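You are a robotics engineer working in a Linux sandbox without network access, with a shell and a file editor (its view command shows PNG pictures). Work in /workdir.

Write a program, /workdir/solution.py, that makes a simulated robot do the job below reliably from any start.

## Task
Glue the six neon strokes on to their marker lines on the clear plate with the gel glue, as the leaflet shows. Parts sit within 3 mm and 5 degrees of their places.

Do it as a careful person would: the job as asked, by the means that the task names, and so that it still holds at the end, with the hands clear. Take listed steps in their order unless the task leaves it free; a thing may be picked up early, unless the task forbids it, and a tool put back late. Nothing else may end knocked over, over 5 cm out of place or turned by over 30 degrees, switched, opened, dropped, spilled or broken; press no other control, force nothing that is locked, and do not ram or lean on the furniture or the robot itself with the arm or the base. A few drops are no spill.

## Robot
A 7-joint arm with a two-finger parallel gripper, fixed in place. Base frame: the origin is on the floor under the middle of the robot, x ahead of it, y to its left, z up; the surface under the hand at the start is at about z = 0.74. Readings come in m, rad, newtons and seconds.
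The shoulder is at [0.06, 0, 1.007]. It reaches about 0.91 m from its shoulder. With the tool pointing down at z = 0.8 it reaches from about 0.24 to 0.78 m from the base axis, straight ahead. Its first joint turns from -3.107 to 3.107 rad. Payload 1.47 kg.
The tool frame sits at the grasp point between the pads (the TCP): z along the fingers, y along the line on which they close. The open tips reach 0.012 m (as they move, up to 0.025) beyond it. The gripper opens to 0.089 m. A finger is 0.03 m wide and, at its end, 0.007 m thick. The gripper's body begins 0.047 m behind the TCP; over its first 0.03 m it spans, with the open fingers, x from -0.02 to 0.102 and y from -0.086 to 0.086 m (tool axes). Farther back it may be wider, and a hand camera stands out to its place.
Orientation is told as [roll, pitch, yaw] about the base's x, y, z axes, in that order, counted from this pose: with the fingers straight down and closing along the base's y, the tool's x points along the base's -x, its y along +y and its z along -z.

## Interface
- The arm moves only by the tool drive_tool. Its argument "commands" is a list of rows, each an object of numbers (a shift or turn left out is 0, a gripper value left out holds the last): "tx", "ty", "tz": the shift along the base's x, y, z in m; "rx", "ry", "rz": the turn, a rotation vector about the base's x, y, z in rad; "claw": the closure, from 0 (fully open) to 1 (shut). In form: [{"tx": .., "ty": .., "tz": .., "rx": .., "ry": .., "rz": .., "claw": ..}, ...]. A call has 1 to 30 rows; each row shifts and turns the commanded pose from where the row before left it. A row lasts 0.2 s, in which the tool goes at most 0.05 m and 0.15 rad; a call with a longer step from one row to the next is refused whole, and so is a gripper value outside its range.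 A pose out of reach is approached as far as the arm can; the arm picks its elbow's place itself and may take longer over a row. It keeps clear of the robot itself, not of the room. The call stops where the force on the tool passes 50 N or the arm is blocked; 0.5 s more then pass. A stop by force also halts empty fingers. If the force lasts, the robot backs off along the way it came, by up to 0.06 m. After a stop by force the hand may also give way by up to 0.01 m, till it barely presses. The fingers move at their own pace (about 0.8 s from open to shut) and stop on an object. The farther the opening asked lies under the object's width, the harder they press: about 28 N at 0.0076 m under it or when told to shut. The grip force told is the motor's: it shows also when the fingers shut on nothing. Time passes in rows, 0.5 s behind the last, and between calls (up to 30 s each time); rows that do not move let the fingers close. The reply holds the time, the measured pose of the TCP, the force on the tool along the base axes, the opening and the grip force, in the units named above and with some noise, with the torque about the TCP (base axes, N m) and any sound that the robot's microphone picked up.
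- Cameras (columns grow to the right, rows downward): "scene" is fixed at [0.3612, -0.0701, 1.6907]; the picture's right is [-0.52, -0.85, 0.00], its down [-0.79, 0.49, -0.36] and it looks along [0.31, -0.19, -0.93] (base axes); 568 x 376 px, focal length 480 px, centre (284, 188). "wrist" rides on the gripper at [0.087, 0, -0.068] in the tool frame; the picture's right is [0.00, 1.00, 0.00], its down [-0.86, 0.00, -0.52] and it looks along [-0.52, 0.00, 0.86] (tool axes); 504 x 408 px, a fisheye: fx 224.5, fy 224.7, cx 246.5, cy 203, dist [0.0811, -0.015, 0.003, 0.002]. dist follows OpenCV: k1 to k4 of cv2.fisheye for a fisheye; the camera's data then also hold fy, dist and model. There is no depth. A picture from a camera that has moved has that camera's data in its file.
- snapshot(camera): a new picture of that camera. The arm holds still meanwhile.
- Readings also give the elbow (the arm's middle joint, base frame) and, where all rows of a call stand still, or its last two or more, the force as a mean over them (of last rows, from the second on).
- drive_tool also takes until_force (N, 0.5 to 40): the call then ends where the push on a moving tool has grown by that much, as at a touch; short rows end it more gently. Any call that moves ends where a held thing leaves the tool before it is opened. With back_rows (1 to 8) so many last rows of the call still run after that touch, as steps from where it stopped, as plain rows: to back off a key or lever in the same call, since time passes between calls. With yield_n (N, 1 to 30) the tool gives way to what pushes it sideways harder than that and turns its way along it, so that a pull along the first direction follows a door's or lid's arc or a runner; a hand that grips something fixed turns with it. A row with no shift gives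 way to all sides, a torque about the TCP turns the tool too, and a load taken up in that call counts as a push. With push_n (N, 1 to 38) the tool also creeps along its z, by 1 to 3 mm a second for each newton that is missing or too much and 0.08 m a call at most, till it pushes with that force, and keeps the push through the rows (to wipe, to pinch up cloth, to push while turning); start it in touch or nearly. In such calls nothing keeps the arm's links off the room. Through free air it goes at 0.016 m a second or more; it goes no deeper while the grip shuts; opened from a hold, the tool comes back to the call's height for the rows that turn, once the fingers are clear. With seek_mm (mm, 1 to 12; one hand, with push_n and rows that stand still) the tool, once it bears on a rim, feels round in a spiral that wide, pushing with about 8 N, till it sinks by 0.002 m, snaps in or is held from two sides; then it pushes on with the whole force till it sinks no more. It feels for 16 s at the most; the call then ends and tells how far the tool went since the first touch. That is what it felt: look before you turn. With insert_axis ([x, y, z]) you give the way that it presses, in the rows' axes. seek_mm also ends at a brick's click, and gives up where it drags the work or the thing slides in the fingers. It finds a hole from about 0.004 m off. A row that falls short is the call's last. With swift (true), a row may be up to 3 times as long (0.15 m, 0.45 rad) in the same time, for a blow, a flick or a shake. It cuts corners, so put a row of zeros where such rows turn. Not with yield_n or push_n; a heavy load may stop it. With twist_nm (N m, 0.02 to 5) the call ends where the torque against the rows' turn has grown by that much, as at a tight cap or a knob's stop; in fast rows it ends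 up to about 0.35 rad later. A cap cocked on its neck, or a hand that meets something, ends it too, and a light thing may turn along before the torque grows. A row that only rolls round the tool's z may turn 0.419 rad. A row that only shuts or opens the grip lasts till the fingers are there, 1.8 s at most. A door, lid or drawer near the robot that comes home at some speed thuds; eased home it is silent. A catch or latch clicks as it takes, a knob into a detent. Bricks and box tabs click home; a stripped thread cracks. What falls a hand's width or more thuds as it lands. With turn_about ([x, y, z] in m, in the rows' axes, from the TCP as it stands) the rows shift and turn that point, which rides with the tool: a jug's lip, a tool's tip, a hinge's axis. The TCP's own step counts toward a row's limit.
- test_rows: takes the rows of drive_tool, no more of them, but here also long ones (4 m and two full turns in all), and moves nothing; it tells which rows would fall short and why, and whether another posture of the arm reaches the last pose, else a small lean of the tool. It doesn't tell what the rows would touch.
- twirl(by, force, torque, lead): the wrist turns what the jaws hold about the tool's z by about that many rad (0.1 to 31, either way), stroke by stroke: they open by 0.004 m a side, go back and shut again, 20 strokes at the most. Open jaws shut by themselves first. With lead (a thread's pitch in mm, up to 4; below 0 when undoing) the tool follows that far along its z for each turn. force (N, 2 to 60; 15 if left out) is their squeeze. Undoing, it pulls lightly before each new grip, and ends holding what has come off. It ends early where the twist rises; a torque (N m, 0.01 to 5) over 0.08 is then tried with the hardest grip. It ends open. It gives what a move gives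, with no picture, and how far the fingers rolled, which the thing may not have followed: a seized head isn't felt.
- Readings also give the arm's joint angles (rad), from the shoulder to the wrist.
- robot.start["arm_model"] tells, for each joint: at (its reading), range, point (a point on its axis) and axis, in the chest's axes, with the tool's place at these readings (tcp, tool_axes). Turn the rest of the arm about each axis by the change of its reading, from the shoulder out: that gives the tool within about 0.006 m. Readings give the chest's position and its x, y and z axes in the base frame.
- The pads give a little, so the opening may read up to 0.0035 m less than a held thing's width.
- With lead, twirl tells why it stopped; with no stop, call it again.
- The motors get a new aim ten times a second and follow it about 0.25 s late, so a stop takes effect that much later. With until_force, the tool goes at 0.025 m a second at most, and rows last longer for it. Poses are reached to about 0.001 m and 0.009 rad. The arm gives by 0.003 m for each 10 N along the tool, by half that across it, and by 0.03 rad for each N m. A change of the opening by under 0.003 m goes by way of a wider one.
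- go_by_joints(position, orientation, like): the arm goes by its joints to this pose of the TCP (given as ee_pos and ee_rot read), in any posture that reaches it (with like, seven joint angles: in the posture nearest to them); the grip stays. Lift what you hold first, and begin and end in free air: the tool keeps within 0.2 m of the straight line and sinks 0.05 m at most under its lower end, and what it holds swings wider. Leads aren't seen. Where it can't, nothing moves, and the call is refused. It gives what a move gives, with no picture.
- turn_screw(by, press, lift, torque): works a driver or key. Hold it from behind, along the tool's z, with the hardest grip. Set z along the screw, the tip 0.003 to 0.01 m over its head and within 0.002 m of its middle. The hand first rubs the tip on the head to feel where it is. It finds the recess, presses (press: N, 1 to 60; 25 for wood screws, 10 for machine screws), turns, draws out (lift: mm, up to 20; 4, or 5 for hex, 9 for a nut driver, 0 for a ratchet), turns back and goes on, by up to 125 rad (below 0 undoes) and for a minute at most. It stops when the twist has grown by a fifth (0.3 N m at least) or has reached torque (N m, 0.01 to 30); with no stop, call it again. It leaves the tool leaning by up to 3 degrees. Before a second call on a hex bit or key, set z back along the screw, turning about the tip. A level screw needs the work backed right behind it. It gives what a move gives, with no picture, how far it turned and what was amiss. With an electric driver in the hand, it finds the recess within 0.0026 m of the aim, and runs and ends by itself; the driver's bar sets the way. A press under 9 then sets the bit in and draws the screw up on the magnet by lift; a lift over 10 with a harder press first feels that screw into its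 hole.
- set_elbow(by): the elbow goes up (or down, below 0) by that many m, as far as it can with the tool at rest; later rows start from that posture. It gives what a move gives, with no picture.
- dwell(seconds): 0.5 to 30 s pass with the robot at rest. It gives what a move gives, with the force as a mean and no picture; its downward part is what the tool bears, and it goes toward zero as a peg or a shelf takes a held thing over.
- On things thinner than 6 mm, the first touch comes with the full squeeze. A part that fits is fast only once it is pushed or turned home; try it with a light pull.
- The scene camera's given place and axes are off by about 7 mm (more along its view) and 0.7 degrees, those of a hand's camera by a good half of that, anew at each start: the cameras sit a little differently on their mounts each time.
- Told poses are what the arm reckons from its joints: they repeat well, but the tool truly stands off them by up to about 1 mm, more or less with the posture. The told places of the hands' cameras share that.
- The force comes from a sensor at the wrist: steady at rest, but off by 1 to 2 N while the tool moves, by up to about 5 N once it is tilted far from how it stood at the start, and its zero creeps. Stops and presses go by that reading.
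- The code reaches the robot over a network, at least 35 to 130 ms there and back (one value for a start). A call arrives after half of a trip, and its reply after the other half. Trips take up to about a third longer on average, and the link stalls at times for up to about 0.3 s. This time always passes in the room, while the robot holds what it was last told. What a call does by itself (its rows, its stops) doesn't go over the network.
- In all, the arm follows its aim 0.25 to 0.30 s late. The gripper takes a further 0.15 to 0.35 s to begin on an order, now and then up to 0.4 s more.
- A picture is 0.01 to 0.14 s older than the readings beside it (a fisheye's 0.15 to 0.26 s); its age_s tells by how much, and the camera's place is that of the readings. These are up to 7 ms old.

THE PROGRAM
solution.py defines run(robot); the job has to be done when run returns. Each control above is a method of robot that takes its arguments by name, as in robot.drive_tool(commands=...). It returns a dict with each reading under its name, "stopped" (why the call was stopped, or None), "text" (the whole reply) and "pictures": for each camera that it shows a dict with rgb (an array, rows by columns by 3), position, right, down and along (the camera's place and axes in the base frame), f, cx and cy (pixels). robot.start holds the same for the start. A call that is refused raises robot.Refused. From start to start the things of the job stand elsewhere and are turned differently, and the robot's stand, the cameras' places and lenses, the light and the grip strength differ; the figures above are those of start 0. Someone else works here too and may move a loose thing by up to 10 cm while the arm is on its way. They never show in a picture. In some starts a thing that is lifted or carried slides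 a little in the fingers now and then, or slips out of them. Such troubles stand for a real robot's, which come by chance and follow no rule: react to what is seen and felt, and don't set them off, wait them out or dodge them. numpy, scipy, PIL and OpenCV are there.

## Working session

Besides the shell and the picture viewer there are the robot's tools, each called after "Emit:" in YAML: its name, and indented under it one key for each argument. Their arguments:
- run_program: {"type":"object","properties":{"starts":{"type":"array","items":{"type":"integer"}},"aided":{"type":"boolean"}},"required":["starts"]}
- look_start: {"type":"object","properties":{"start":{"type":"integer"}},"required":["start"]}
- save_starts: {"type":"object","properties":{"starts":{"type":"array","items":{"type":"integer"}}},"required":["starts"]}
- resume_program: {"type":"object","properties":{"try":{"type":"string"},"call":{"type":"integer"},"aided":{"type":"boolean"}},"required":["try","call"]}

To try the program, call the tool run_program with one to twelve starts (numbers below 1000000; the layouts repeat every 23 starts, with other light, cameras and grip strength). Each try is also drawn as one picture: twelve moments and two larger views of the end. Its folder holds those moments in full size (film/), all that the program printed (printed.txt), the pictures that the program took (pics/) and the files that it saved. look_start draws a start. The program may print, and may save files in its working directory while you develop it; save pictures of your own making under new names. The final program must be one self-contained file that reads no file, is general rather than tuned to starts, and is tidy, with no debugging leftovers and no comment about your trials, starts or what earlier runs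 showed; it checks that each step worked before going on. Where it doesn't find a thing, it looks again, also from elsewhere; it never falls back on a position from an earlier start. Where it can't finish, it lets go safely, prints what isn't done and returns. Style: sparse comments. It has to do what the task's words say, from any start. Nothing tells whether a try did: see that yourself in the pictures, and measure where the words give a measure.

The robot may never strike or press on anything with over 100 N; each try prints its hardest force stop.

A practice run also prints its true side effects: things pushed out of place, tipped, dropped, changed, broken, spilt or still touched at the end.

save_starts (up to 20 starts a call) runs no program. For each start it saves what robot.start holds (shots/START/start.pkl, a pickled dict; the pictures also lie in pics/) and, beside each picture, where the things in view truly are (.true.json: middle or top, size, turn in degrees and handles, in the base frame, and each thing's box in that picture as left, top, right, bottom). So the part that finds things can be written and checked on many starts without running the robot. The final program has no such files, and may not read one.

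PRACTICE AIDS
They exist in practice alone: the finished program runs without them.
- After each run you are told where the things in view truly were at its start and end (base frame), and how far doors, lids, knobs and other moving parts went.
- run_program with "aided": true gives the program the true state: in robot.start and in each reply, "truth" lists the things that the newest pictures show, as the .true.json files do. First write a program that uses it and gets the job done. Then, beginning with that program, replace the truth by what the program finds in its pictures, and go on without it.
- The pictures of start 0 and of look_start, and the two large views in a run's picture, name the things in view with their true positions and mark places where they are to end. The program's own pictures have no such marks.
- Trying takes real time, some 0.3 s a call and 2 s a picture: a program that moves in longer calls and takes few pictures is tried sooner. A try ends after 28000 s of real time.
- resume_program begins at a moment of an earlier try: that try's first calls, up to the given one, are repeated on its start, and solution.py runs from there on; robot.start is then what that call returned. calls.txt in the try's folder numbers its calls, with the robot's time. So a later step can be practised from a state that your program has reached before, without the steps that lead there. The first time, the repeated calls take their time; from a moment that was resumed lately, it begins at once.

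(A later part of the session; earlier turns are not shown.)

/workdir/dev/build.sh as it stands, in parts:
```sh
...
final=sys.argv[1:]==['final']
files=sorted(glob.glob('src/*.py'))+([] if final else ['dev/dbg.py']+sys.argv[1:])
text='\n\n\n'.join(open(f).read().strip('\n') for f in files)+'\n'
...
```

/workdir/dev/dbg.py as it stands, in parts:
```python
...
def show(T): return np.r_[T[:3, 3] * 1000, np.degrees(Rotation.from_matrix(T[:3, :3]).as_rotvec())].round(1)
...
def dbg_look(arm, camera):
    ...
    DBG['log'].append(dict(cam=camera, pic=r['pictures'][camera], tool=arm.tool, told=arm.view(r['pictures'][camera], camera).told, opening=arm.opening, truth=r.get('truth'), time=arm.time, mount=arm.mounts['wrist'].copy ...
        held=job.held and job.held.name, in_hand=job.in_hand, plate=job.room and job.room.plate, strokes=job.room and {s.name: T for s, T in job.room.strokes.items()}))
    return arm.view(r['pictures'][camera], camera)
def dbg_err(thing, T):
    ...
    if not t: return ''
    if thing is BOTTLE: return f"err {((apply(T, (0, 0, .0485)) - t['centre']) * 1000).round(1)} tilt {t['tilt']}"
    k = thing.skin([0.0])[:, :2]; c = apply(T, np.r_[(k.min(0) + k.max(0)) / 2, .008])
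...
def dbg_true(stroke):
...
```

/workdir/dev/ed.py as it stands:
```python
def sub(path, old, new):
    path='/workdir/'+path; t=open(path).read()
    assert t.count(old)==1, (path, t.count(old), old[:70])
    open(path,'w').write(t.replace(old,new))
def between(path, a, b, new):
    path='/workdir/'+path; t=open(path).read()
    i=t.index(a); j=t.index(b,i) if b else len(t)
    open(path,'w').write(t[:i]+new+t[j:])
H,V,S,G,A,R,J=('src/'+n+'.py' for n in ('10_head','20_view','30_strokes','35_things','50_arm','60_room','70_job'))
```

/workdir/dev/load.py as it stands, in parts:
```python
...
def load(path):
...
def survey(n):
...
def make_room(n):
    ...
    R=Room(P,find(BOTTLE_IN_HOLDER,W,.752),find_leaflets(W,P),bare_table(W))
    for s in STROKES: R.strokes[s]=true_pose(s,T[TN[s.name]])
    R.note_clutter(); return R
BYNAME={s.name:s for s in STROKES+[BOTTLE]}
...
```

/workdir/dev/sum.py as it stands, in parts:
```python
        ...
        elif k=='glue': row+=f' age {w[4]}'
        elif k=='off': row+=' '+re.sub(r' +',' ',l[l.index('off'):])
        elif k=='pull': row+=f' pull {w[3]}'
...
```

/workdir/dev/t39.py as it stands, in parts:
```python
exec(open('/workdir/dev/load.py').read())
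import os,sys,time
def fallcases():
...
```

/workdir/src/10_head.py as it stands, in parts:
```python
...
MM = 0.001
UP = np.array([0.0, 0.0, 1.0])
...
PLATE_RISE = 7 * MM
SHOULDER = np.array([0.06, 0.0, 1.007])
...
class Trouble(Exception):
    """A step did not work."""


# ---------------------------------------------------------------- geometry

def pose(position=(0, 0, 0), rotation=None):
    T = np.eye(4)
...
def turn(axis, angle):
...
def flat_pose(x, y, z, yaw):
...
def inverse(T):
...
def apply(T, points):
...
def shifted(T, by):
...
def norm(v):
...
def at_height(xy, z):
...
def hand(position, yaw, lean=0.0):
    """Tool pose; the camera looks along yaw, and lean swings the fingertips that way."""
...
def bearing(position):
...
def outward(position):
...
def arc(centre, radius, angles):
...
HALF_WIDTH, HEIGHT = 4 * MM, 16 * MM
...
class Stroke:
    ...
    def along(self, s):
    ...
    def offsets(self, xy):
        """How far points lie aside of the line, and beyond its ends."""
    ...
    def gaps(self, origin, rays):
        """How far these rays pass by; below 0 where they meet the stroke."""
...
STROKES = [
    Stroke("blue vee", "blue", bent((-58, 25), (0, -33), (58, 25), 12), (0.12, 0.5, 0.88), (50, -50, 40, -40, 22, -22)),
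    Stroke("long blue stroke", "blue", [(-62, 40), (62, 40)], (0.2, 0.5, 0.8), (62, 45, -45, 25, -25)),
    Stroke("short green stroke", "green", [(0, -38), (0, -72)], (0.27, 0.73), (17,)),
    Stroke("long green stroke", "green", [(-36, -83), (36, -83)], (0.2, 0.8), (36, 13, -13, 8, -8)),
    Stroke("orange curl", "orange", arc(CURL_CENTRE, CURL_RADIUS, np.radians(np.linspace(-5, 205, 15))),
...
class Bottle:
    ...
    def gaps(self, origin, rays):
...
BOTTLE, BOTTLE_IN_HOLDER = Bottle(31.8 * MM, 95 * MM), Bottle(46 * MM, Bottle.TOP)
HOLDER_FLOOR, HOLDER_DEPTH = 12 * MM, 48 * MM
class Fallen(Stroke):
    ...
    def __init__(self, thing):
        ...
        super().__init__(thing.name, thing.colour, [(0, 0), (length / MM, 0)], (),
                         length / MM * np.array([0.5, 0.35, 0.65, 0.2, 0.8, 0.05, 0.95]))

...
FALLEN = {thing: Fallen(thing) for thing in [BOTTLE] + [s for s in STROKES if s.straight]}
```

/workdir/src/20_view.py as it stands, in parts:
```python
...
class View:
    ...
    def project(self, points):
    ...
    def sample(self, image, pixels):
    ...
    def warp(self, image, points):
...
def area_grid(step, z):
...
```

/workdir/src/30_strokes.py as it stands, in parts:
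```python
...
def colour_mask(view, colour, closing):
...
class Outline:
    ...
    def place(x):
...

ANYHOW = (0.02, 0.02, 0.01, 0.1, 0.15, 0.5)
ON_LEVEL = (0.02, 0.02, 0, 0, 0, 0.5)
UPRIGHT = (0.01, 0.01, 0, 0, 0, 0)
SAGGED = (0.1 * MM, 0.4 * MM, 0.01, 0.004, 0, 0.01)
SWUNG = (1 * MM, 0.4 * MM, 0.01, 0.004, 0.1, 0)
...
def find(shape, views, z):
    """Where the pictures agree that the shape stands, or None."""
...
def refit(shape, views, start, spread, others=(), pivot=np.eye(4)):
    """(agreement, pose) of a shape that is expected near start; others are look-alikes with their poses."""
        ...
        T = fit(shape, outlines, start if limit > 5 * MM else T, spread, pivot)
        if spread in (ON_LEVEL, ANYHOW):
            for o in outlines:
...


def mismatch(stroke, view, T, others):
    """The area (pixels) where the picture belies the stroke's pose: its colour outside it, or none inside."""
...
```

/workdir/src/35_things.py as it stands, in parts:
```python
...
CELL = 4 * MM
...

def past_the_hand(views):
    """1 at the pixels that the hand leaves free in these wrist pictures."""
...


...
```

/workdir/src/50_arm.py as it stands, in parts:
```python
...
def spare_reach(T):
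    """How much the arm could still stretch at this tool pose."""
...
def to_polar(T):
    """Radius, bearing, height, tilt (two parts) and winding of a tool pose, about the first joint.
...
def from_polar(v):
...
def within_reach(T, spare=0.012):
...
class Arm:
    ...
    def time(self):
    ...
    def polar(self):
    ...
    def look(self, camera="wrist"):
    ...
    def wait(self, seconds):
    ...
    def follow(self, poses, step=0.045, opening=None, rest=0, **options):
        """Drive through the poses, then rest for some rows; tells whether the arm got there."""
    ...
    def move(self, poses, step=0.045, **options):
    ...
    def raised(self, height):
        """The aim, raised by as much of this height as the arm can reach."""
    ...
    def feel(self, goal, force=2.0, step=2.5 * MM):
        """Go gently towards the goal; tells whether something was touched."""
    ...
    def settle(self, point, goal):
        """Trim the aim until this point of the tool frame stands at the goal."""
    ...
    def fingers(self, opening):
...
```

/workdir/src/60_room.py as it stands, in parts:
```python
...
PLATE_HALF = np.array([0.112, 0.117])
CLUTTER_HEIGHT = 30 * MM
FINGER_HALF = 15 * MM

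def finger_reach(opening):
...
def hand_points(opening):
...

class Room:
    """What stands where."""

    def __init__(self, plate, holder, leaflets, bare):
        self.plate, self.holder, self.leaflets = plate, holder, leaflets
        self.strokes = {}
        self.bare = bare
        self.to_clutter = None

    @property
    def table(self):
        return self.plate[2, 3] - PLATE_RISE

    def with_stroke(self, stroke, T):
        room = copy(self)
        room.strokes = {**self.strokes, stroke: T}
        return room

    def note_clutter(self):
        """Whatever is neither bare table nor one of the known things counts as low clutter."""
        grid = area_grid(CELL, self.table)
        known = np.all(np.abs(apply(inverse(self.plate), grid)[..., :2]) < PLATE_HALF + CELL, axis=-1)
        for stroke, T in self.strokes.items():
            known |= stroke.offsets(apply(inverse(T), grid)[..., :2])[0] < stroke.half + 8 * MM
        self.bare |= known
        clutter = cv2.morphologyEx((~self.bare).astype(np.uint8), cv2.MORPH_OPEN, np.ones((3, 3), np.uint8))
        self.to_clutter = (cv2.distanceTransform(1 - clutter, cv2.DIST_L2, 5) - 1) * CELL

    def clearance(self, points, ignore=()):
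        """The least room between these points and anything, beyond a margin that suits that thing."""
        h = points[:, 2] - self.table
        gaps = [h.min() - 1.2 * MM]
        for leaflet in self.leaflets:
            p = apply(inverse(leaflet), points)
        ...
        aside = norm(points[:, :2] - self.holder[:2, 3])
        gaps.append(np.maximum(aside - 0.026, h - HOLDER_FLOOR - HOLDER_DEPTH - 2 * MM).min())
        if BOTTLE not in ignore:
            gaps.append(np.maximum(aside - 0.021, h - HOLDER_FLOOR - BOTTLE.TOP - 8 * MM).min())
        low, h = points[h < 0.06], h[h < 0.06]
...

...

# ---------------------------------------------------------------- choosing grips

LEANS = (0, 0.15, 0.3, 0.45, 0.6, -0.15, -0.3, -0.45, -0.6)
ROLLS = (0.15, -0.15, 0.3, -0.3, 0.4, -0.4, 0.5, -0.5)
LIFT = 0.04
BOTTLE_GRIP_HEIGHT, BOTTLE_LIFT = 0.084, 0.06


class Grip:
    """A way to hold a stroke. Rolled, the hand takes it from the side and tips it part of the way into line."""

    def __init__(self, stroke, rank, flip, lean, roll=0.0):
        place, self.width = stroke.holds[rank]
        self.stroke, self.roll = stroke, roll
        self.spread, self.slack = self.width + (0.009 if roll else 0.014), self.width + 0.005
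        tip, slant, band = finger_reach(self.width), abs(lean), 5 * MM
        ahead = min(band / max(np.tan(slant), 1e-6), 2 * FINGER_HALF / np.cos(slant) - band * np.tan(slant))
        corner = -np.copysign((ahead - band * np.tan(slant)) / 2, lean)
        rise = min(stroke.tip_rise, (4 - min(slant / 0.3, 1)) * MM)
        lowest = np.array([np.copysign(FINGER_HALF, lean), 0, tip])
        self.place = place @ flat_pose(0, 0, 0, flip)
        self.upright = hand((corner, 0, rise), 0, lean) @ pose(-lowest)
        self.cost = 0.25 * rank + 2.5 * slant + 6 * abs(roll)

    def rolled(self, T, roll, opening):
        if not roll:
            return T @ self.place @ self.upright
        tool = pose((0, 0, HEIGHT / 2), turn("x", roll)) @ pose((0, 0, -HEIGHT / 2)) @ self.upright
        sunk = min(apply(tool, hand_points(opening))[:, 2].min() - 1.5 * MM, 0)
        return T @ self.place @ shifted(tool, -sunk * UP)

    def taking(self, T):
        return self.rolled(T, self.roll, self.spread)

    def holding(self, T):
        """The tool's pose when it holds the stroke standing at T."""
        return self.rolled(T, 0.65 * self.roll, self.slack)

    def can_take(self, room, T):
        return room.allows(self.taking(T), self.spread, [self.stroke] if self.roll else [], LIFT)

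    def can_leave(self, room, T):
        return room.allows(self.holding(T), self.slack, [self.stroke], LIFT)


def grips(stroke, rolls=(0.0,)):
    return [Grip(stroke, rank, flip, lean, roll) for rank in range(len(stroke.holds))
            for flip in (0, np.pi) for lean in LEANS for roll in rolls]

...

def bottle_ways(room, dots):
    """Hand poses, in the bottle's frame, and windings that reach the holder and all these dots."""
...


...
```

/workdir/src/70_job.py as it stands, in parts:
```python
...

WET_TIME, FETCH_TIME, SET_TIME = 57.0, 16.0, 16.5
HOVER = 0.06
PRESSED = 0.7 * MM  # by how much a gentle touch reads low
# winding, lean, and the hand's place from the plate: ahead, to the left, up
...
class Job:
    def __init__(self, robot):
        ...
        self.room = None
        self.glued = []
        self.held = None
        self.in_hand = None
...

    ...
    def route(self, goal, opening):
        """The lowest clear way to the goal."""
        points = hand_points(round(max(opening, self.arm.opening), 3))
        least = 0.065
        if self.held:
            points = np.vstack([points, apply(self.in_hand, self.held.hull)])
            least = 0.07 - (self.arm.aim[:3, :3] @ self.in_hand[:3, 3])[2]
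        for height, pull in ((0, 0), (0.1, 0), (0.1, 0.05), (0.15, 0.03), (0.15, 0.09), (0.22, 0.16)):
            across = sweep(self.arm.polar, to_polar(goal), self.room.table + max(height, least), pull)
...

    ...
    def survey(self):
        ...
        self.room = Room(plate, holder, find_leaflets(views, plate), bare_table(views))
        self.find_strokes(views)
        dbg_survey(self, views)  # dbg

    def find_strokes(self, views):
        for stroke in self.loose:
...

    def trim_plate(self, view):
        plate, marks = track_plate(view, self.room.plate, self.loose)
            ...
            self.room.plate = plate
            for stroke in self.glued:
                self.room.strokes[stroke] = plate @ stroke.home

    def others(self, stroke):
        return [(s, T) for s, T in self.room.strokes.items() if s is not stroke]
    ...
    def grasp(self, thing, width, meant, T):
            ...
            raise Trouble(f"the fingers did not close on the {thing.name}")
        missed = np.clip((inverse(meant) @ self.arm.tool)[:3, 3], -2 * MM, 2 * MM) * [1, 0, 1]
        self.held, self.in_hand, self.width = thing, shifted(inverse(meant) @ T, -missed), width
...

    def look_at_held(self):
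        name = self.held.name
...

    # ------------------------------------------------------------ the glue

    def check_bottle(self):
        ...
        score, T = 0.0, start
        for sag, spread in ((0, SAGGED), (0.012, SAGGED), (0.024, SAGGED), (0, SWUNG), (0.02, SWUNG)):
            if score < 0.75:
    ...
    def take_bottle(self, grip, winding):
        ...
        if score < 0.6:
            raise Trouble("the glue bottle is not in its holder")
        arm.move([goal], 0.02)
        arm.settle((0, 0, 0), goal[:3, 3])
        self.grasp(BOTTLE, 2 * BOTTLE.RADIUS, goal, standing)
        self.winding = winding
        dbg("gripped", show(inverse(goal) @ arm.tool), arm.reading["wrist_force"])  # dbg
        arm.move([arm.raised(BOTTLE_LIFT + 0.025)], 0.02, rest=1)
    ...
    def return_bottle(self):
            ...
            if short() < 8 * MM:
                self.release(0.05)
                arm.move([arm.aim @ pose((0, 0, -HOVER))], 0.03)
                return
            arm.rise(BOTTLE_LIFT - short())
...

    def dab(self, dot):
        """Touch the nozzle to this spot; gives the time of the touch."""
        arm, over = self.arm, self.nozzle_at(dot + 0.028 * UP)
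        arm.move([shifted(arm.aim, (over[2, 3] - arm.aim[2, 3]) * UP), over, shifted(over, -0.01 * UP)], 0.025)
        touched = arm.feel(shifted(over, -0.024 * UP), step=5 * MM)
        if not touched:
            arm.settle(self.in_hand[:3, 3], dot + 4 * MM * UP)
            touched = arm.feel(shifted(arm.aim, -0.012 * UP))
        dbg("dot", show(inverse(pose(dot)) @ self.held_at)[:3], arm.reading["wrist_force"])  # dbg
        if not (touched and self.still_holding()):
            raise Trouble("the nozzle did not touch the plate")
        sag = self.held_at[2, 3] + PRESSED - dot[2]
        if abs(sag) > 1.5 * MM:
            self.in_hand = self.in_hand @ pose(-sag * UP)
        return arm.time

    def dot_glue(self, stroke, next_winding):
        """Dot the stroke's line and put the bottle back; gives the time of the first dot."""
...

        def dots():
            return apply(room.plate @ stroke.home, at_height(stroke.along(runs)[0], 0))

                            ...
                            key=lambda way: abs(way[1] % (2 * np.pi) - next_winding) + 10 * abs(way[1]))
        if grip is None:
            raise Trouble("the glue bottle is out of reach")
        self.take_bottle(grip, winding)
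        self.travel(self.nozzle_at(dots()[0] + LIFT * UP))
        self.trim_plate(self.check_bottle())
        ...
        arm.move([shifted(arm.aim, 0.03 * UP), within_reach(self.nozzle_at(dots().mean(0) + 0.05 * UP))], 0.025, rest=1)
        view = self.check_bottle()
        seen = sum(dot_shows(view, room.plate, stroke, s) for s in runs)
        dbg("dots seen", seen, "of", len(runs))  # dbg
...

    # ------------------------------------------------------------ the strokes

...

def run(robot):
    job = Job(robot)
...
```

View /tmp/a.png

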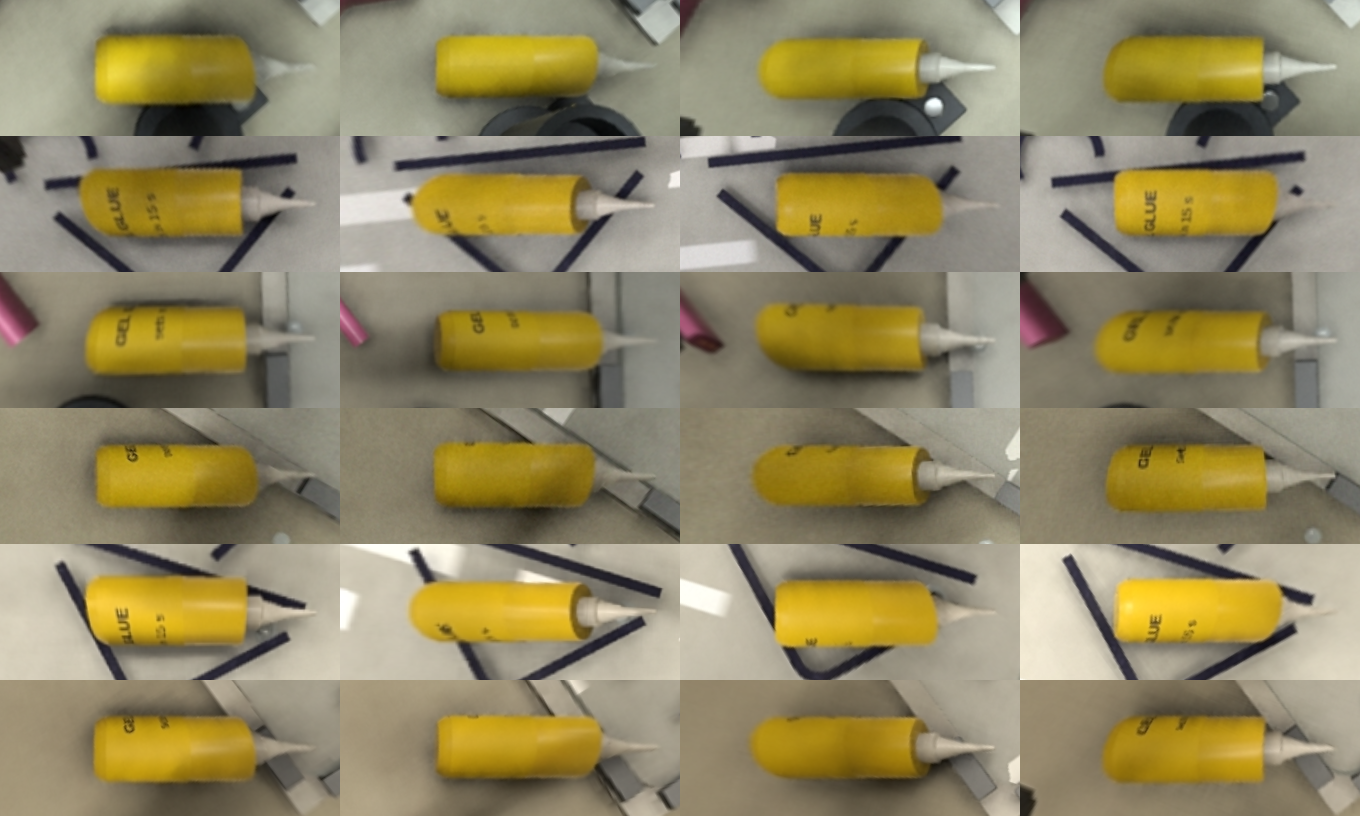

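```bash
cd /workdir; python3 - <<'P'
exec(open('/workdir/dev/ed.py').read())
sub(H,"0.2, 0.8, 0.05, 0.95","0.22, 0.78, 0.05, 0.95")
sub(S,"ANYHOW = (0.02, 0.02, 0.01, 0.1, 0.15, 0.5)\n","ASKEW = (0.02, 0.02, 0.01, 0.1, 0.1, 0.5)\nSLOPING = (0.02, 0.02, 0.01, 0, 0.15, 0.5)\n")
sub(S,"if spread in (ON_LEVEL, ANYHOW):","if isinstance(shape, Stroke):")
sub(G,'''def past_the_hand(views):''','''def rough_pose(shape, views, room):
    """Where the pictures, seen from above, agree on the shape's colour; None if they do so nowhere."""
    masks = [colour_mask(v, shape.colour, 3).astype(np.float32) for v in views]
    half, found = int(norm(shape.spine).max() / CELL) + 8, []

    def drawn(yaw, width):
        image = np.zeros((2 * half + 1,) * 2, np.float32)
        p = apply(flat_pose(0, 0, 0, yaw), shape.core)[:, 1::-1] / CELL + half
        return cv2.polylines(image, [np.int32(p * 16)], False, 1.0, width, shift=4) / image.sum()

    for z in room.table + np.array([8, 16, 26]) * MM:
        grid = area_grid(CELL, z)
        votes = sum(v.warp(m, grid) for v, m in zip(views, masks)) ** 2 * room.bare
        for other, T in room.others(shape):
            if other.colour == shape.colour:
                votes *= np.max(other.offsets(apply(inverse(T), grid)[..., :2]), axis=0) > other.half + 5 * MM
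        for yaw in np.radians(np.arange(0, 180 if shape.straight else 360, 6)):
            scores = cv2.filter2D(votes, -1, drawn(yaw, int(2 * shape.half / CELL) - 1) - drawn(yaw, 12) / 2)
            cell = np.unravel_index(scores.argmax(), scores.shape)
            found.append((scores[cell], flat_pose(*grid[cell][:2], z - shape.height / 2, yaw)))
    score, T = max(found, key=lambda f: f[0])
    return T if score > 0.8 else None


def facing(fallen, views, T):
    """T, turned end for end if the bottle's white nozzle, or the gloss on a stroke's round edge, says so."""
    def sign(P, view):
        if fallen.thing is BOTTLE:
            collar = np.array([(fallen.length / 2 + x * MM, 0, fallen.half) for x in (0, 2, 4)])
            return np.log(view.sample(view.rgb[..., 2] + 8.0, view.project(apply(P, collar)))).mean()
        face = np.meshgrid(np.linspace(-0.4, 0.4, 25) * fallen.length, np.arange(1.5, 6.6, 0.5) * MM)
        strip = view.warp(view.rgb + np.float32(8), apply(P, at_height(np.stack(face, axis=-1), fallen.height)))
        across = np.log(strip.mean(1)).mean(1)
        return (2 * across[2:-2] - across[:-4] - across[4:]).max()

    return max((T, T @ flat_pose(0, 0, 0, np.pi)), key=lambda P: sum(sign(P, view) for view in views))


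def make_out(thing, views, room):
    """(shape, pose) of a thing that stands askew or lies on its side; None if it does not show."""
    fallen, others = FALLEN.get(thing), room.others(thing)
    T, fits = rough_pose(fallen or thing, views, room), []
    if T is None:
        return None
    if fallen:
        fits.append((*refit(fallen, views, T, SLOPING, others), fallen))
        T = T @ pose((0, 0, -HALF_WIDTH))
    if thing is not BOTTLE:
        start = T @ inverse(thing.holds[0][0]) if fallen else T
        fits.append((*refit(thing, views, start, ASKEW, others), thing))
    score, T, shape = max(fits, key=lambda f: f[0])
    dbg("made out", [round(f[0], 2) for f in fits], show(T))  # dbg
    return (shape, facing(shape, views, T) if shape is fallen else T) if score > 0.55 else None


def past_the_hand(views):''')
between(R,"class Room:","    def note_clutter",'''class Room:
    """What stands where. things holds the poses of the strokes and of whatever has fallen."""

    def __init__(self, plate, holder, leaflets, bare):
        self.plate, self.holder, self.leaflets = plate, holder, leaflets
        self.things = {}
        self.bottle_home = True
        self.bare = bare
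        self.to_clutter = None

    @property
    def table(self):
        return self.plate[2, 3] - PLATE_RISE

    def with_thing(self, shape, T):
        room = copy(self)
        room.things = {**self.things, shape: T}
        return room

    def others(self, shape):
        return [(s, T) for s, T in self.things.items() if s.name != shape.name]

    def forget(self, shape):
        self.things = dict(self.others(shape))

    def by_the_plate(self, points, margin=0.0):
        return np.all(np.abs(apply(inverse(self.plate), points)[..., :2]) < PLATE_HALF + margin, axis=-1)

    def flat_on_table(self, shape):
        foot = apply(self.things[shape], shape.hull)
        return np.abs(foot[:, 2] - self.table).max() < 3 * MM and not self.by_the_plate(foot).any()

''')
between(R,"        known = np.all(np.abs(apply(inverse(self.plate), grid)","        self.bare |= known",'''        known = self.by_the_plate(grid, CELL) | (norm(grid[..., :2] - self.holder[:2, 3]) < HOLDER_FOOT + 8 * MM)
        for shape, T in self.things.items():
            known |= shape.offsets(apply(inverse(T), grid)[..., :2])[0] < shape.half + 8 * MM
''')
sub(R,'''        gaps.append(np.maximum(aside - 0.026, h - HOLDER_FLOOR - HOLDER_DEPTH - 2 * MM).min())
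        if BOTTLE not in ignore:
''','''        gaps.append(np.maximum(aside - HOLDER_WALL, h - HOLDER_FLOOR - HOLDER_DEPTH - 2 * MM).min())
        gaps.append(np.maximum(aside - HOLDER_FOOT, h - 8 * MM).min())
        if self.bottle_home and BOTTLE not in ignore:
''')
sub(R,"CLUTTER_HEIGHT = 30 * MM\n","HOLDER_WALL, HOLDER_FOOT = 22 * MM, 42 * MM\nCLUTTER_HEIGHT = 30 * MM\n")
between(R,"            for stroke, T in self.strokes.items():\n                p =","# ---------------------------------------------------------------- choosing",'''            for shape, T in self.things.items():
                p = apply(inverse(T), low)
                p = p[norm(p) < 0.1]
                if shape not in ignore and len(p):
                    aside, beyond = shape.offsets(p[:, :2])
                    gaps.append(np.max([aside - shape.half, beyond, p[:, 2] - shape.height], axis=0).min() - 1.5 * MM)
        return min(gaps)

    def allows(self, T, opening, ignore=(), rise=0.0, leeway=0.0):
        """Whether the hand can stand at T, and go straight up from there by rise."""
        top = shifted(T, rise * UP)
        if min(spare_reach(T), spare_reach(top)) < 0.012 or not 0.25 < to_polar(T)[5] < 2 * np.pi - 0.25:
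            return False
        return all(self.clearance(apply(P, hand_points(opening)), ignore) >= -leeway for P in (T, top))


''')
between(R,"class Grip:","def bottle_ways(",'''class Grip:
    """A way to hold a shape. Rolled, the hand takes it from the side and tips it part of the way into line."""

    def __init__(self, shape, rank, flip, lean, roll=0.0):
        place, self.width = shape.holds[rank]
        self.shape, self.roll = shape, roll
        self.spread, self.slack = self.width + (0.009 if roll else 0.014), self.width + 0.005
        tip, slant, band = finger_reach(self.width), abs(lean), 5 * MM
        ahead = min(band / max(np.tan(slant), 1e-6), 2 * FINGER_HALF / np.cos(slant) - band * np.tan(slant))
        corner = -np.copysign((ahead - band * np.tan(slant)) / 2, lean)
        rise = min(shape.tip_rise, (4 - min(slant / 0.3, 1)) * MM)
        lowest = np.array([np.copysign(FINGER_HALF, lean), 0, tip])
        self.place = place @ flat_pose(0, 0, 0, flip)
        self.upright = hand((corner, 0, rise), 0, lean) @ pose(-lowest)
        self.cost = 0.25 * rank + 2.5 * slant + 6 * abs(roll)

    def rolled(self, T, roll, opening):
        if not roll:
            return T @ self.place @ self.upright
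        middle = self.shape.height / 2 * UP
        tool = pose(middle, turn("x", roll)) @ pose(-middle) @ self.upright
        sunk = min(apply(tool, hand_points(opening))[:, 2].min() - 1.5 * MM, 0)
        return T @ self.place @ shifted(tool, -sunk * UP)

    def taking(self, T):
        return self.rolled(T, self.roll, self.spread)

    def holding(self, T):
        """The tool's pose when it holds the shape standing at T."""
        return self.rolled(T, 0.65 * self.roll, self.slack)

    def can_take(self, room, T, leeway=0.0):
        return room.allows(self.taking(T), self.spread, [self.shape] if self.roll else [], LIFT, leeway)

    def can_leave(self, room, T):
        return room.allows(self.holding(T), self.slack, [self.shape], LIFT)


def grips(shape, leans=LEANS, rolls=(0.0,)):
    return sorted((Grip(shape, rank, flip, lean, roll) for rank in range(len(shape.holds))
                   for flip in (0, np.pi) for lean in leans for roll in rolls), key=lambda grip: grip.cost)


def placing_ways(room, stroke):
    """Each grip and home with which the stroke can be stood on its line, the best first."""
    T = room.things.get(stroke, room.plate)

    def cost(way):
        grip, home = way
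        return grip.cost + 0.12 * abs(to_polar(grip.taking(T))[5] - to_polar(grip.holding(room.plate @ home))[5])

    return sorted(((grip, home) for grip in grips(stroke) for home in stroke.homes
                   if grip.can_leave(room, room.plate @ home)), key=cost)


def free_spots(room, shape, near):
    """Bare places on the table in easy reach, the nearest first."""
    b = bearing(room.plate[:3, 3])
    spots = [from_polar([r, b + a, room.table, 0, 0, 1])[:3, 3]
             for r in np.arange(0.38, 0.65, 0.04) for a in np.arange(-1.04, 1.05, 0.08)]
    reach = norm(shape.spine).max() + 0.035
    disc = at_height(np.vstack([arc((0, 0), r, np.arange(0, 6.28, 0.2)) for r in np.arange(0, reach, 0.008)]), 4 * MM)
    spots.sort(key=lambda p: norm(p - near) + norm(p - room.plate[:3, 3]))
    return (p for p in spots if room.clearance(p + disc, [shape]) > 0)


def resting_place(room, shape, wanted, can_leave, near):
    """A pose on the table where the shape can be left and then taken with a wanted grip; None if there is none."""
    for spot in islice(free_spots(room, shape, near), 8):
        for yaw in np.radians([0, 30, -30, 60, -60, 90, -90, 120, -120, 150, -150, 180]):
            T = pose(spot, room.plate[:3, :3] @ turn("z", yaw))
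            if can_leave(T) and (not wanted or any(g.can_take(room.with_thing(shape, T), T) for g in wanted)):
                return T
    return None


def staging_way(room, shape, wanted):
    """A grip that takes the shape as it lies, and a better place to leave it."""
    T, choice = room.things[shape], grips(shape, rolls=(0.0, *ROLLS) if shape.height >= HEIGHT else (0.0,))
    for leeway in (0, 3 * MM, 7 * MM):
        for grip in islice((g for g in choice if g.can_take(room, T, leeway)), 4):
            rest = resting_place(room, shape, wanted, lambda R: grip.can_leave(room, R), T[:3, 3])
            if rest is not None:
                return grip, rest
    raise Trouble(f"the {shape.name} lies where the hand cannot take it")


def on_end(grip, spot):
    """A fallen stroke's pose on its cut end, and tool poses that go round it from its edges to its walls."""
    fallen, axis = grip.shape, pose((0, 0, HALF_WIDTH))
    yaw = bearing(spot) + np.pi - grip.place[0, 0] * np.pi / 4
    T = pose(spot + fallen.length / 2 * UP, turn("z", yaw) @ turn("y", np.pi / 2) @ grip.place[:3, :3].T)
    return T @ inverse(axis), [T @ pose((0, -2.5 * MM * share, 0), turn("x", -share * np.pi / 2))
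                               @ grip.taking(inverse(axis)) for share in np.linspace(0, 1, 13)]


def upending_ways(room, fallen):
    """Each grip and spot with which a fallen stroke can be stood on end and taken anew."""
    spots = (p for p in free_spots(room, fallen, room.things[fallen][:3, 3]) if norm(p[:2] - SHOULDER[:2]) > 0.49)
    for spot in islice(spots, 12):
        ways = [(grip, spot) for grip in grips(fallen, [0.6])
                if all(room.allows(P, TURNING_ROOM, [fallen], LIFT) for P in on_end(grip, spot)[1][::6])]
        if len(ways) > 1:
            return ways[:2]
    raise Trouble(f"there is no room to stand the {fallen.name} up")


def uprighting_ways(room):
    """Each grip on the fallen bottle, and winding, with which it can be turned upright into its holder."""
    fallen = FALLEN[BOTTLE]
    return [(grip, winding) for grip in (Grip(fallen, 3, np.pi, lean) for lean in (-0.75, -0.65, -0.55))
            for winding in (0.3, -0.3, 0.6, -0.6)
            if room.allows(grip.holding(bottle_at(room.holder[:3, 3], winding) @ inverse(fallen.upright)), 0.05,
                           [fallen], BOTTLE_LIFT)]


''')
sub(R,"LIFT = 0.04\n","LIFT, TURNING_ROOM = 0.04, 0.036\n")
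t=open(J).read().replace("room.strokes","room.things"); open(J,'w').write(t)
t=open('dev/dbg.py').read().replace("room.strokes","room.things"); open('dev/dbg.py','w').write(t)
t=open('dev/load.py').read().replace("R.strokes","R.things"); open('dev/load.py','w').write(t+"\ndef dbg(*a): print('  dbg',*a)\n")

sub(J,'''        points = hand_points(round(max(opening, self.arm.opening), 3))
        least = 0.065
        if self.held:
            points = np.vstack([points, apply(self.in_hand, self.held.hull)])
            least = 0.07 - (self.arm.aim[:3, :3] @ self.in_hand[:3, 3])[2]
''','''        points, least = hand_points(round(max(opening, self.arm.opening), 3)), 0.065
        if self.held:
            hull = apply(self.in_hand, self.held.hull)
            points = np.vstack([points, hull])
            least = 0.07 - min((hull @ T[2, :3]).min() for T in (self.arm.aim, goal))
''')
between(J,"    def find_strokes(self, views):","    def trim_plate(",'''    def find_strokes(self, views, strokes):
        for stroke in strokes:
            T = find(stroke, views, self.room.table)
            if T is not None:
                self.room.forget(stroke)
                self.room.things[stroke] = T
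        self.room.note_clutter()

    def examine(self, thing, place):
        """Look closely from four sides; gives the shape that the thing shows there, or None."""
        room, views = self.room, []
        for winding in (0.5, 2.0, 4.3, 5.8)[::1 if self.arm.polar[5] < np.pi else -1]:
            goal = hand(at_height(place[:2], room.table + 0.085), bearing(place) + winding) @ pose((-0.015, 0, 0))
            for _ in range(25):
                if not room.allows(goal, 0.08):
                    goal = shifted(goal, 0.01 * (UP / 3 - outward(place)))
            self.travel(goal, 0.08)
            views.append(self.arm.look())
        room.forget(thing)
        shape, T = make_out(thing, views, room) or (None, None)
        if shape:
            room.things[shape] = T
        return shape

    def locate(self, thing):
        """The shape that the thing shows now; the table is looked over if its place is not known."""
        room = self.room
        shape = next((s for s in room.things if s.name == thing.name), None)
        for turn_by, aside in ((0, 0), (0.5, 0.07), (-0.6, -0.07)):
            if shape:
                break
            views = self.pictures(room.plate, [(w + turn_by, lean, x, y + aside, z) for w, lean, x, y, z in WIDE_VIEWS])
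            self.find_strokes(views, [s for s in self.loose if s is not thing and FALLEN.get(s) not in room.things])
            if thing is BOTTLE and find(BOTTLE_IN_HOLDER, views, room.holder[2, 3]) is not None:
                return BOTTLE_IN_HOLDER
            T = rough_pose(FALLEN.get(thing, thing), views, room)
            shape = T is not None and self.examine(thing, T[:3, 3])
        if not shape:
            raise Trouble(f"the {thing.name} is not to be seen")
        return shape

''')
sub(J,"        self.find_strokes(views)\n        dbg_survey","        self.find_strokes(views, STROKES)\n        dbg_survey")
between(J,"    def others(self, stroke):","    # ---------",'')
sub(J,'''            for stroke in self.glued:
                self.room.things[stroke] = plate @ stroke.home
''','''            self.room.things.update({stroke: plate @ place for stroke, place in self.glued.items()})
''')
sub(J,"        self.glued = []\n","        self.glued = {}\n")
sub(J,"missed = np.clip((inverse(meant) @ self.arm.tool)[:3, 3], -2 * MM, 2 * MM) * [1, 0, 1]","missed = (inverse(meant) @ self.arm.tool)[:3, 3] * [1, 0, 1]")
sub(J,'''            raise Trouble("the glue bottle is not in its holder")
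''','''            room.bottle_home = False
            raise Trouble("the glue bottle is not in its holder")
''')
sub(J,"        self.winding = winding\n","        self.winding, room.bottle_home = winding, False\n")
sub(J,"                self.release(0.05)\n","                self.release(0.05)\n                self.room.bottle_home = True\n")
between(J,"    def dab(self, dot):","    def dot_glue(",'''    def dab(self, dot):
        """Touch the nozzle to this spot from just above it; gives the time of the touch."""
        arm = self.arm
        if self.held_at[2, 3] - dot[2] < 2 * HOP or not arm.feel(self.nozzle_at(dot + HOP * UP), step=5 * MM):
            arm.settle(self.in_hand[:3, 3], dot + HOP * UP)
            if not arm.feel(shifted(arm.aim, -2 * HOP * UP)):
                raise Trouble("the nozzle did not touch the plate")
        dbg("dot", show(inverse(pose(dot)) @ self.held_at)[:3], arm.reading["wrist_force"])  # dbg
        self.confirm_hold()
        sag = self.held_at[2, 3] + PRESSED - dot[2]
        if abs(sag) > 1.5 * MM:
            self.in_hand = self.in_hand @ pose(-sag * UP)
        return arm.time

''')
between(J,"        def dots():\n","        if grip is None:",'''        def line(s, height=0.0):
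            return apply(room.plate @ stroke.home, at_height(stroke.along(s)[0], height))

        grip, winding = min(islice(bottle_ways(room, line(runs)), 4), default=(None, None),
                            key=lambda way: abs(way[1] % (2 * np.pi) - next_winding) + 10 * abs(way[1]))
''')
between(J,"        self.travel(self.nozzle_at(dots()[0] + LIFT * UP))","        view = self.check_bottle()\n        seen",'''        self.travel(self.nozzle_at(line(runs[0], LIFT)))
        self.trim_plate(self.check_bottle())
        self.dot_rounds[stroke] += 1
        first = self.dab(line(runs[0]))
        for a, b in zip(runs, runs[1:]):
            arm.move([self.nozzle_at(p) for p in line(np.linspace(a, b, int((b - a) / 0.02) + 2), HOP)], rest=1)
            self.dab(line(b))
        arm.move([arm.raised(LIFT), within_reach(self.nozzle_at(line(runs, LIFT).mean(0)))], 0.025, rest=1)
''')
sub(J,"HOVER = 0.06\n","HOVER, HOP = 0.06, 7 * MM\n")
between(J,"    def look_at_held(self):","    # ------------------------------------------------------------ the glue",'''    def confirm_hold(self):
        name = self.held.name
        if not self.still_holding():
            raise Trouble(f"the {name} slipped out of the fingers")

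    def look_at_held(self):
        self.confirm_hold()
        return self.arm.look()

    def hover(self, grip):
        """Go over the shape and see just where it is; tells whether the grip still suits."""
        room, shape = self.room, grip.shape
        T = room.things[shape]
        self.travel(within_reach(shifted(grip.taking(T), HOVER * UP)), grip.spread)
        view = self.arm.look()
        score, seen = refit(shape, [view], T, ON_LEVEL, room.others(shape))
        dbg("over", shape.name, round(score, 2), show(inverse(T) @ seen)[[0, 1, 5]], dbg_err(shape, seen), "cost", round(grip.cost, 2))  # dbg
        if score < (0.75 if room.flat_on_table(shape) and shape in STROKES else 0.45):
            room.forget(shape)
            self.find_strokes([view], [shape] if shape in STROKES else [])
            return False
        room.things[shape] = seen
        distance, angle = offset_between(T, seen)
        return distance < 3 * MM and angle < 0.05 or distance < 0.01 and angle < 0.15 and grip.can_take(room, seen)

    def holds_fast(self, width):
        """Pull lightly at what stands between the fingers: if glued, it brings the plate's weight with it."""
        arm, start, opening = self.arm, self.arm.aim, self.arm.opening
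        free = arm.wait(0.5)[2]
        arm.fingers(width - 3 * MM)
        for height in (3 * MM, 8 * MM):
            arm.follow([shifted(start, height * UP)])
            pull = free - arm.wait(0.5)[2]
            dbg("pull", round(pull, 2), arm.opening)  # dbg
            if pull > 1.0:
                break
        arm.feel(start, force=6, step=4 * MM)
        arm.fingers(opening)
        return pull > 1.0

    def take(self, grip):
        arm, room, shape = self.arm, self.room, grip.shape
        T = room.things[shape]
        goal = grip.taking(T)
        near = shifted(goal, shape.height * UP)
        arm.move([shifted(goal, LIFT * UP), near], 0.02)
        arm.settle((0, 0, 0), near[:3, 3])
        arm.feel(shifted(arm.aim, -shape.height * UP), force=3, step=4 * MM)
        if arm.tool[2, 3] - goal[2, 3] > max(4 * MM, shape.height / 2 - 5 * MM):
            room.forget(shape)
            raise Trouble(f"the fingers met something at the {shape.name}")
        if room.by_the_plate(apply(T, shape.hull)).any() and self.holds_fast(grip.width):
            raise Stuck(f"the {shape.name} has stuck to the plate where it fell")
        self.grasp(shape, grip.width, goal, goal @ inverse(grip.holding(T)) @ T)
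        dbg("took", show(inverse(goal) @ arm.tool), arm.reading["wrist_force"])  # dbg
        room.forget(shape)
        arm.rise(LIFT)

    def carry(self, T):
        """Bring the held thing over T; gives a picture."""
        self.travel(within_reach(shifted(T @ inverse(self.in_hand), HOVER * UP)))
        return self.look_at_held()

    def lower(self, T, force=10.0, depth=0.7 * MM):
        """Press the held thing down at T, which also levels it; gives how much too high the hand stays."""
        arm, goal = self.arm, T @ inverse(self.in_hand)
        arm.move([shifted(goal, LIFT * UP)], 0.02)
        if not arm.feel(shifted(goal, 6 * MM * UP), force, 5 * MM) and self.still_holding():
            arm.settle(self.in_hand[:3, 3], T[:3, 3] + 6 * MM * UP)
            arm.feel(shifted(arm.aim, (goal[2, 3] - depth - arm.tool[2, 3]) * UP), force)
        dbg("down", show(inverse(T) @ self.held_at), arm.reading["wrist_force"])  # dbg
        self.confirm_hold()
        return arm.tool[2, 3] - goal[2, 3]

    def leave(self, T):
        self.room.things[self.held] = T
        self.release(self.width + 0.005)

    def set_aside(self, T):
        self.carry(T)
        if self.lower(T) > 5 * MM:
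            # Held loosely, it gives in the fingers.
            self.arm.fingers(self.width - 1.5 * MM)
            self.arm.feel(T @ inverse(self.in_hand), force=15, step=4 * MM)
        self.leave(T)
        self.arm.rise(LIFT)

    def lay_aside(self):
        room, shape = self.room, self.held

        def can_leave(T):
            return room.allows(T @ inverse(self.in_hand), round(self.width + 0.005, 3), [shape], LIFT)

        wanted = [grip for grip, _ in placing_ways(room, shape)] if shape in STROKES else []
        for grips_after in (wanted, []):
            rest = resting_place(room, shape, grips_after, can_leave, self.arm.tool[:3, 3])
            if rest is not None:
                return self.set_aside(rest)
        raise Trouble(f"there is no room to put the {shape.name} down")

    def ready_way(self, shape, ways):
        """Hover over the shape with the first of these grips that can take it. If none can, it is laid
        somewhere better; then, or if it is not as expected, None is given."""
        room, T = self.room, self.room.things[shape]
        way = next((way for way in ways if room.flat_on_table(shape) and way[0].can_take(room, T)), None)
        if way:
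            return way if self.hover(way[0]) else None
        grip, rest = staging_way(room, shape, [way[0] for way in ways])
        if self.hover(grip):
            self.take(grip)
            self.set_aside(rest)
            if shape not in STROKES:
                self.examine(shape.thing, rest[:3, 3])
        return None

''')
between(J,"    # ------------------------------------------------------------ the strokes","def run(robot)",'''    def retrieve_bottle(self):
        """Find the dropped bottle and stand it in its holder again."""
        for _ in range(5):
            fallen = self.locate(BOTTLE)
            if fallen is BOTTLE_IN_HOLDER:
                self.room.bottle_home = True
                return
            way = self.ready_way(fallen, uprighting_ways(self.room))
            if way:
                grip, self.winding = way
                self.take(grip)
                self.held, self.in_hand = BOTTLE, self.in_hand @ fallen.upright
                return self.return_bottle()
        raise Trouble("the glue bottle could not be picked up")

    # ------------------------------------------------------------ the strokes

    def stand_up(self, grip, spot):
        """Stand a fallen stroke on its cut end, take it anew by its walls and set it on its foot."""
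        arm, fallen = self.arm, grip.shape
        T, way_round = on_end(grip, spot)
        self.take(grip)
        self.carry(T)
        if abs(self.lower(T, force=1.5, depth=4 * MM)) > 5 * MM:
            raise Trouble(f"the {fallen.name} would not stand on its end")
        self.release(TURNING_ROOM)
        arm.move(way_round, 0.02, rest=1)
        arm.settle((0, 0, 0), way_round[-1][:3, 3])
        arm.look()  # dbg
        self.grasp(fallen.thing, 2 * HALF_WIDTH, way_round[-1], T @ fallen.upright)
        arm.rise(LIFT)
        self.lay_aside()

    def lay_ready(self, stroke):
        """Hover over the stroke, standing ready; gives a grip and the home that it can be taken to."""
        for _ in range(10):
            shape = self.locate(stroke)
            way = self.ready_way(shape, (placing_ways if shape is stroke else upending_ways)(self.room, shape))
            if way and shape is stroke:
                return way
            if way:
                self.stand_up(*way)
        raise Trouble(f"the {stroke.name} could not be laid ready")

    def mount(self, stroke):
        arm, room = self.arm, self.room
        if abs(arm.reading["joint angles"][2]) > 0.5:
            self.refold(arm.polar)
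        grip, home = self.lay_ready(stroke)
        if arm.time > self.dry_at - FETCH_TIME:
            self.dry_at = self.dot_glue(stroke, arm.polar[5]) + WET_TIME
            grip, home = self.lay_ready(stroke)
        if arm.time > self.dry_at - FETCH_TIME:
            raise Trouble("the glue is too old")
        self.take(grip)
        view = self.carry(room.plate @ home)
        self.trim_plate(view)
        area = mismatch(stroke, view, self.held_at, room.others(stroke))
        dbg("carry", stroke.name, area, round(self.arm.opening, 4), dbg_err(stroke, self.held_at))  # dbg
        dbg("glue age", round(arm.time - self.dry_at + WET_TIME, 1))  # dbg
        if area > (100 if stroke.straight else 1200):
            raise Trouble(f"the {stroke.name} has slid in the fingers")
        self.dry_at = 0.0
        if self.lower(room.plate @ home) > 0.012:
            arm.rise(LIFT)
            raise Trouble(f"the {stroke.name} met something above the plate")
        self.leave(room.plate @ home)
        view = arm.look()
        self.trim_plate(view)
        dbg("off", dbg_true(stroke))  # dbg
        arm.wait(SET_TIME)
        if not self.holds_fast(grip.width):
            raise Trouble(f"the {stroke.name} did not stick")
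        self.glued[stroke] = home

    # ------------------------------------------------------------ the whole job

    def tidy_up(self):
        """Put away whatever is held, lift the hand clear and see that the bottle is in its holder."""
        arm = self.arm
        if self.held:
            arm.wait(1.0)
        if self.still_holding():
            self.return_bottle() if self.held is BOTTLE else self.lay_aside()
        arm.follow([arm.raised(self.room.table + 0.09 - arm.aim[2, 3])], 0.02)
        if not self.room.bottle_home:
            self.retrieve_bottle()

    def work(self):
        self.survey()
        for stroke in STROKES:
            dbg("====", stroke.name)  # dbg
            for tries_left in range(7, -1, -1):
                try:
                    self.tidy_up()
                    self.mount(stroke)
                    break
                except Trouble as trouble:
                    dbg("TROUBLE", trouble, "|", self.arm.reading["text"][-200:].replace("\\n", " "))  # dbg
                    self.arm.look()  # dbg
                    self.arm.look("scene")  # dbg
                    if isinstance(trouble, Stuck) and stroke in self.room.things:
                        self.glued[stroke] = inverse(self.room.plate) @ self.room.things[stroke]
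                        break
                    if not tries_left or isinstance(trouble, Stuck):
                        raise
                    print(f"{trouble}; trying again")
        self.tidy_up()
        self.refold(self.arm.polar)


''')
sub(J,"WET_TIME, FETCH_TIME, SET_TIME = 57.0, 16.0, 16.5","WET_TIME, FETCH_TIME, SET_TIME = 56.0, 15.0, 16.5")
sub(J,"(0.024, SAGGED), (0, SWUNG)","(0.024, SAGGED), (0.036, SAGGED), (0, SWUNG)")
sub(H,'''    """A step did not work."""
''','''    """A step did not work."""


class Stuck(Trouble):
    """Something has fallen into the wet glue and set there."""
''')
sub('dev/dbg.py',"    if thing is BOTTLE: return","    if isinstance(thing, Fallen): return f\"err {((apply(T @ thing.upright, (0, 0, .0485 if thing.thing is BOTTLE else .008)) - t['centre']) * 1000).round(1)} tilt {t['tilt']}\"\n    if thing is BOTTLE: return")
sub('dev/sum.py',"""row+=' '+re.sub(r' +',' ',l[l.index('off'):])""","""row+=' '+re.sub(r' +',' ',l[l.index('off')+4:])""")
P
cat > dev/t42.py <<'P'
__name__='x'; exec(open('/workdir/dev/t39.py').read())
import types
for d,s,ls,side,t,table in fallcases():
    V=[l['v'] for l in ls]; t0=time.time()
    room=Room(ls[0]['plate'],None,[],np.ones(area_grid(CELL,0).shape[:2],bool)); room.things={BYNAME[k]:T for k,T in ls[0]['strokes'].items()}
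    dbg=lambda *a: print(*a,end=' ')
    shape,T=make_out(s,V,room)
    ok=T[:3,1]@side>0 if side is not None else T[:2,0]@(T[:2,3]-t['centre'][:2])<0
    print(d,s.name[:9],type(shape).__name__,ok,round(time.time()-t0,1))
P
python3 dev/t42.py
```

```text
made out [np.float64(0.99), np.float64(0.09)] [400.3 -83.1 740.8   0.1  -0.1 123.7] start10 long blue Fallen True 0.7
made out [np.float64(0.98), np.float64(0.08)] [ 382.3 -326.8  740.    -0.5    0.9   51.4] start10 short gre Fallen True 0.6
made out [np.float64(0.98), np.float64(0.08)] [ 530.6 -524.5  740.2   -0.7    0.   168.9] start10 long gree Fallen True 0.7
made out [np.float64(0.92)] [ 646.8 -355.4  741.    -0.2    0.4   47.1] start10 glue bott Fallen True 0.5
made out [np.float64(0.99), np.float64(0.04)] [ 469.9 -119.9  741.    -0.2    0.1  124. ] start12 long blue Fallen True 0.7
made out [np.float64(0.96), np.float64(0.14)] [ 463.6 -187.7  741.     0.    -0.    -1.3] start12 short gre Fallen True 0.6
made out [np.float64(0.82)] [ 687.9 -131.2  747.9    0.4   -0.5   84.2] start12 glue bott Fallen False 0.5
made out [np.float64(0.99), np.float64(0.03)] [451.9  24.2 740.4  -0.1   0.1  99.7] _start2 long blue Fallen True 0.7
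made out [np.float64(0.98), np.float64(0.09)] [ 472.  -406.8  739.     0.    -0.1   49.2] _start2 short gre Fallen True 0.6
made out [np.float64(0.99), np.float64(0.08)] [ 722.  -225.3  738.9    0.1   -0.1   76.1] _start2 long gree Fallen False 0.6
made out [np.float64(0.76)] [ 626.4 -333.5  739.     1.    -1.    88.5] _start2 glue bott Fallen True 0.5
made out [np.float64(0.99), np.float64(0.04)] [369.5 -92.5 740.5   0.   -0.2  -3. ] _start5 long blue Fallen True 0.7
made out [np.float64(0.99), np.float64(0.11)] [ 420.4 -188.6  740.5   -0.3    0.1  154.4] _start5 short gre Fallen True 0.6
made out [np.float64(0.88)] [ 632.  -315.6  740.5    0.2   -0.6   33. ] _start5 glue bott Fallen True 0.5
made out [np.float64(0.89), np.float64(0.13)] [344.8  62.6 739.7   0.2  -0.  151.4] _start6 long blue Fallen True 0.7
made out [np.float64(0.99), np.float64(0.2)] [ 398.5 -163.9  740.    -0.1    0.3   31.8] _start6 short gre Fallen True 0.6
made out [np.float64(0.91)] [581.5 -83.2 747.1  -0.4   0.3 107.3] _start6 glue bott Fallen True 0.5
made out [np.float64(0.99), np.float64(0.16)] [582.2 -80.7 739.6   0.1  -0.2  40.6] _start7 short gre Fallen True 0.6
made out [np.float64(0.98), np.float64(0.15)] [ 522.1 -515.2  740.    -0.3    0.3   77.9] _start7 long gree Fallen True 0.6
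made out [np.float64(0.91)] [ 618.1 -371.4  739.5    0.2   -0.4   53.8] _start7 glue bott Fallen True 0.5
```

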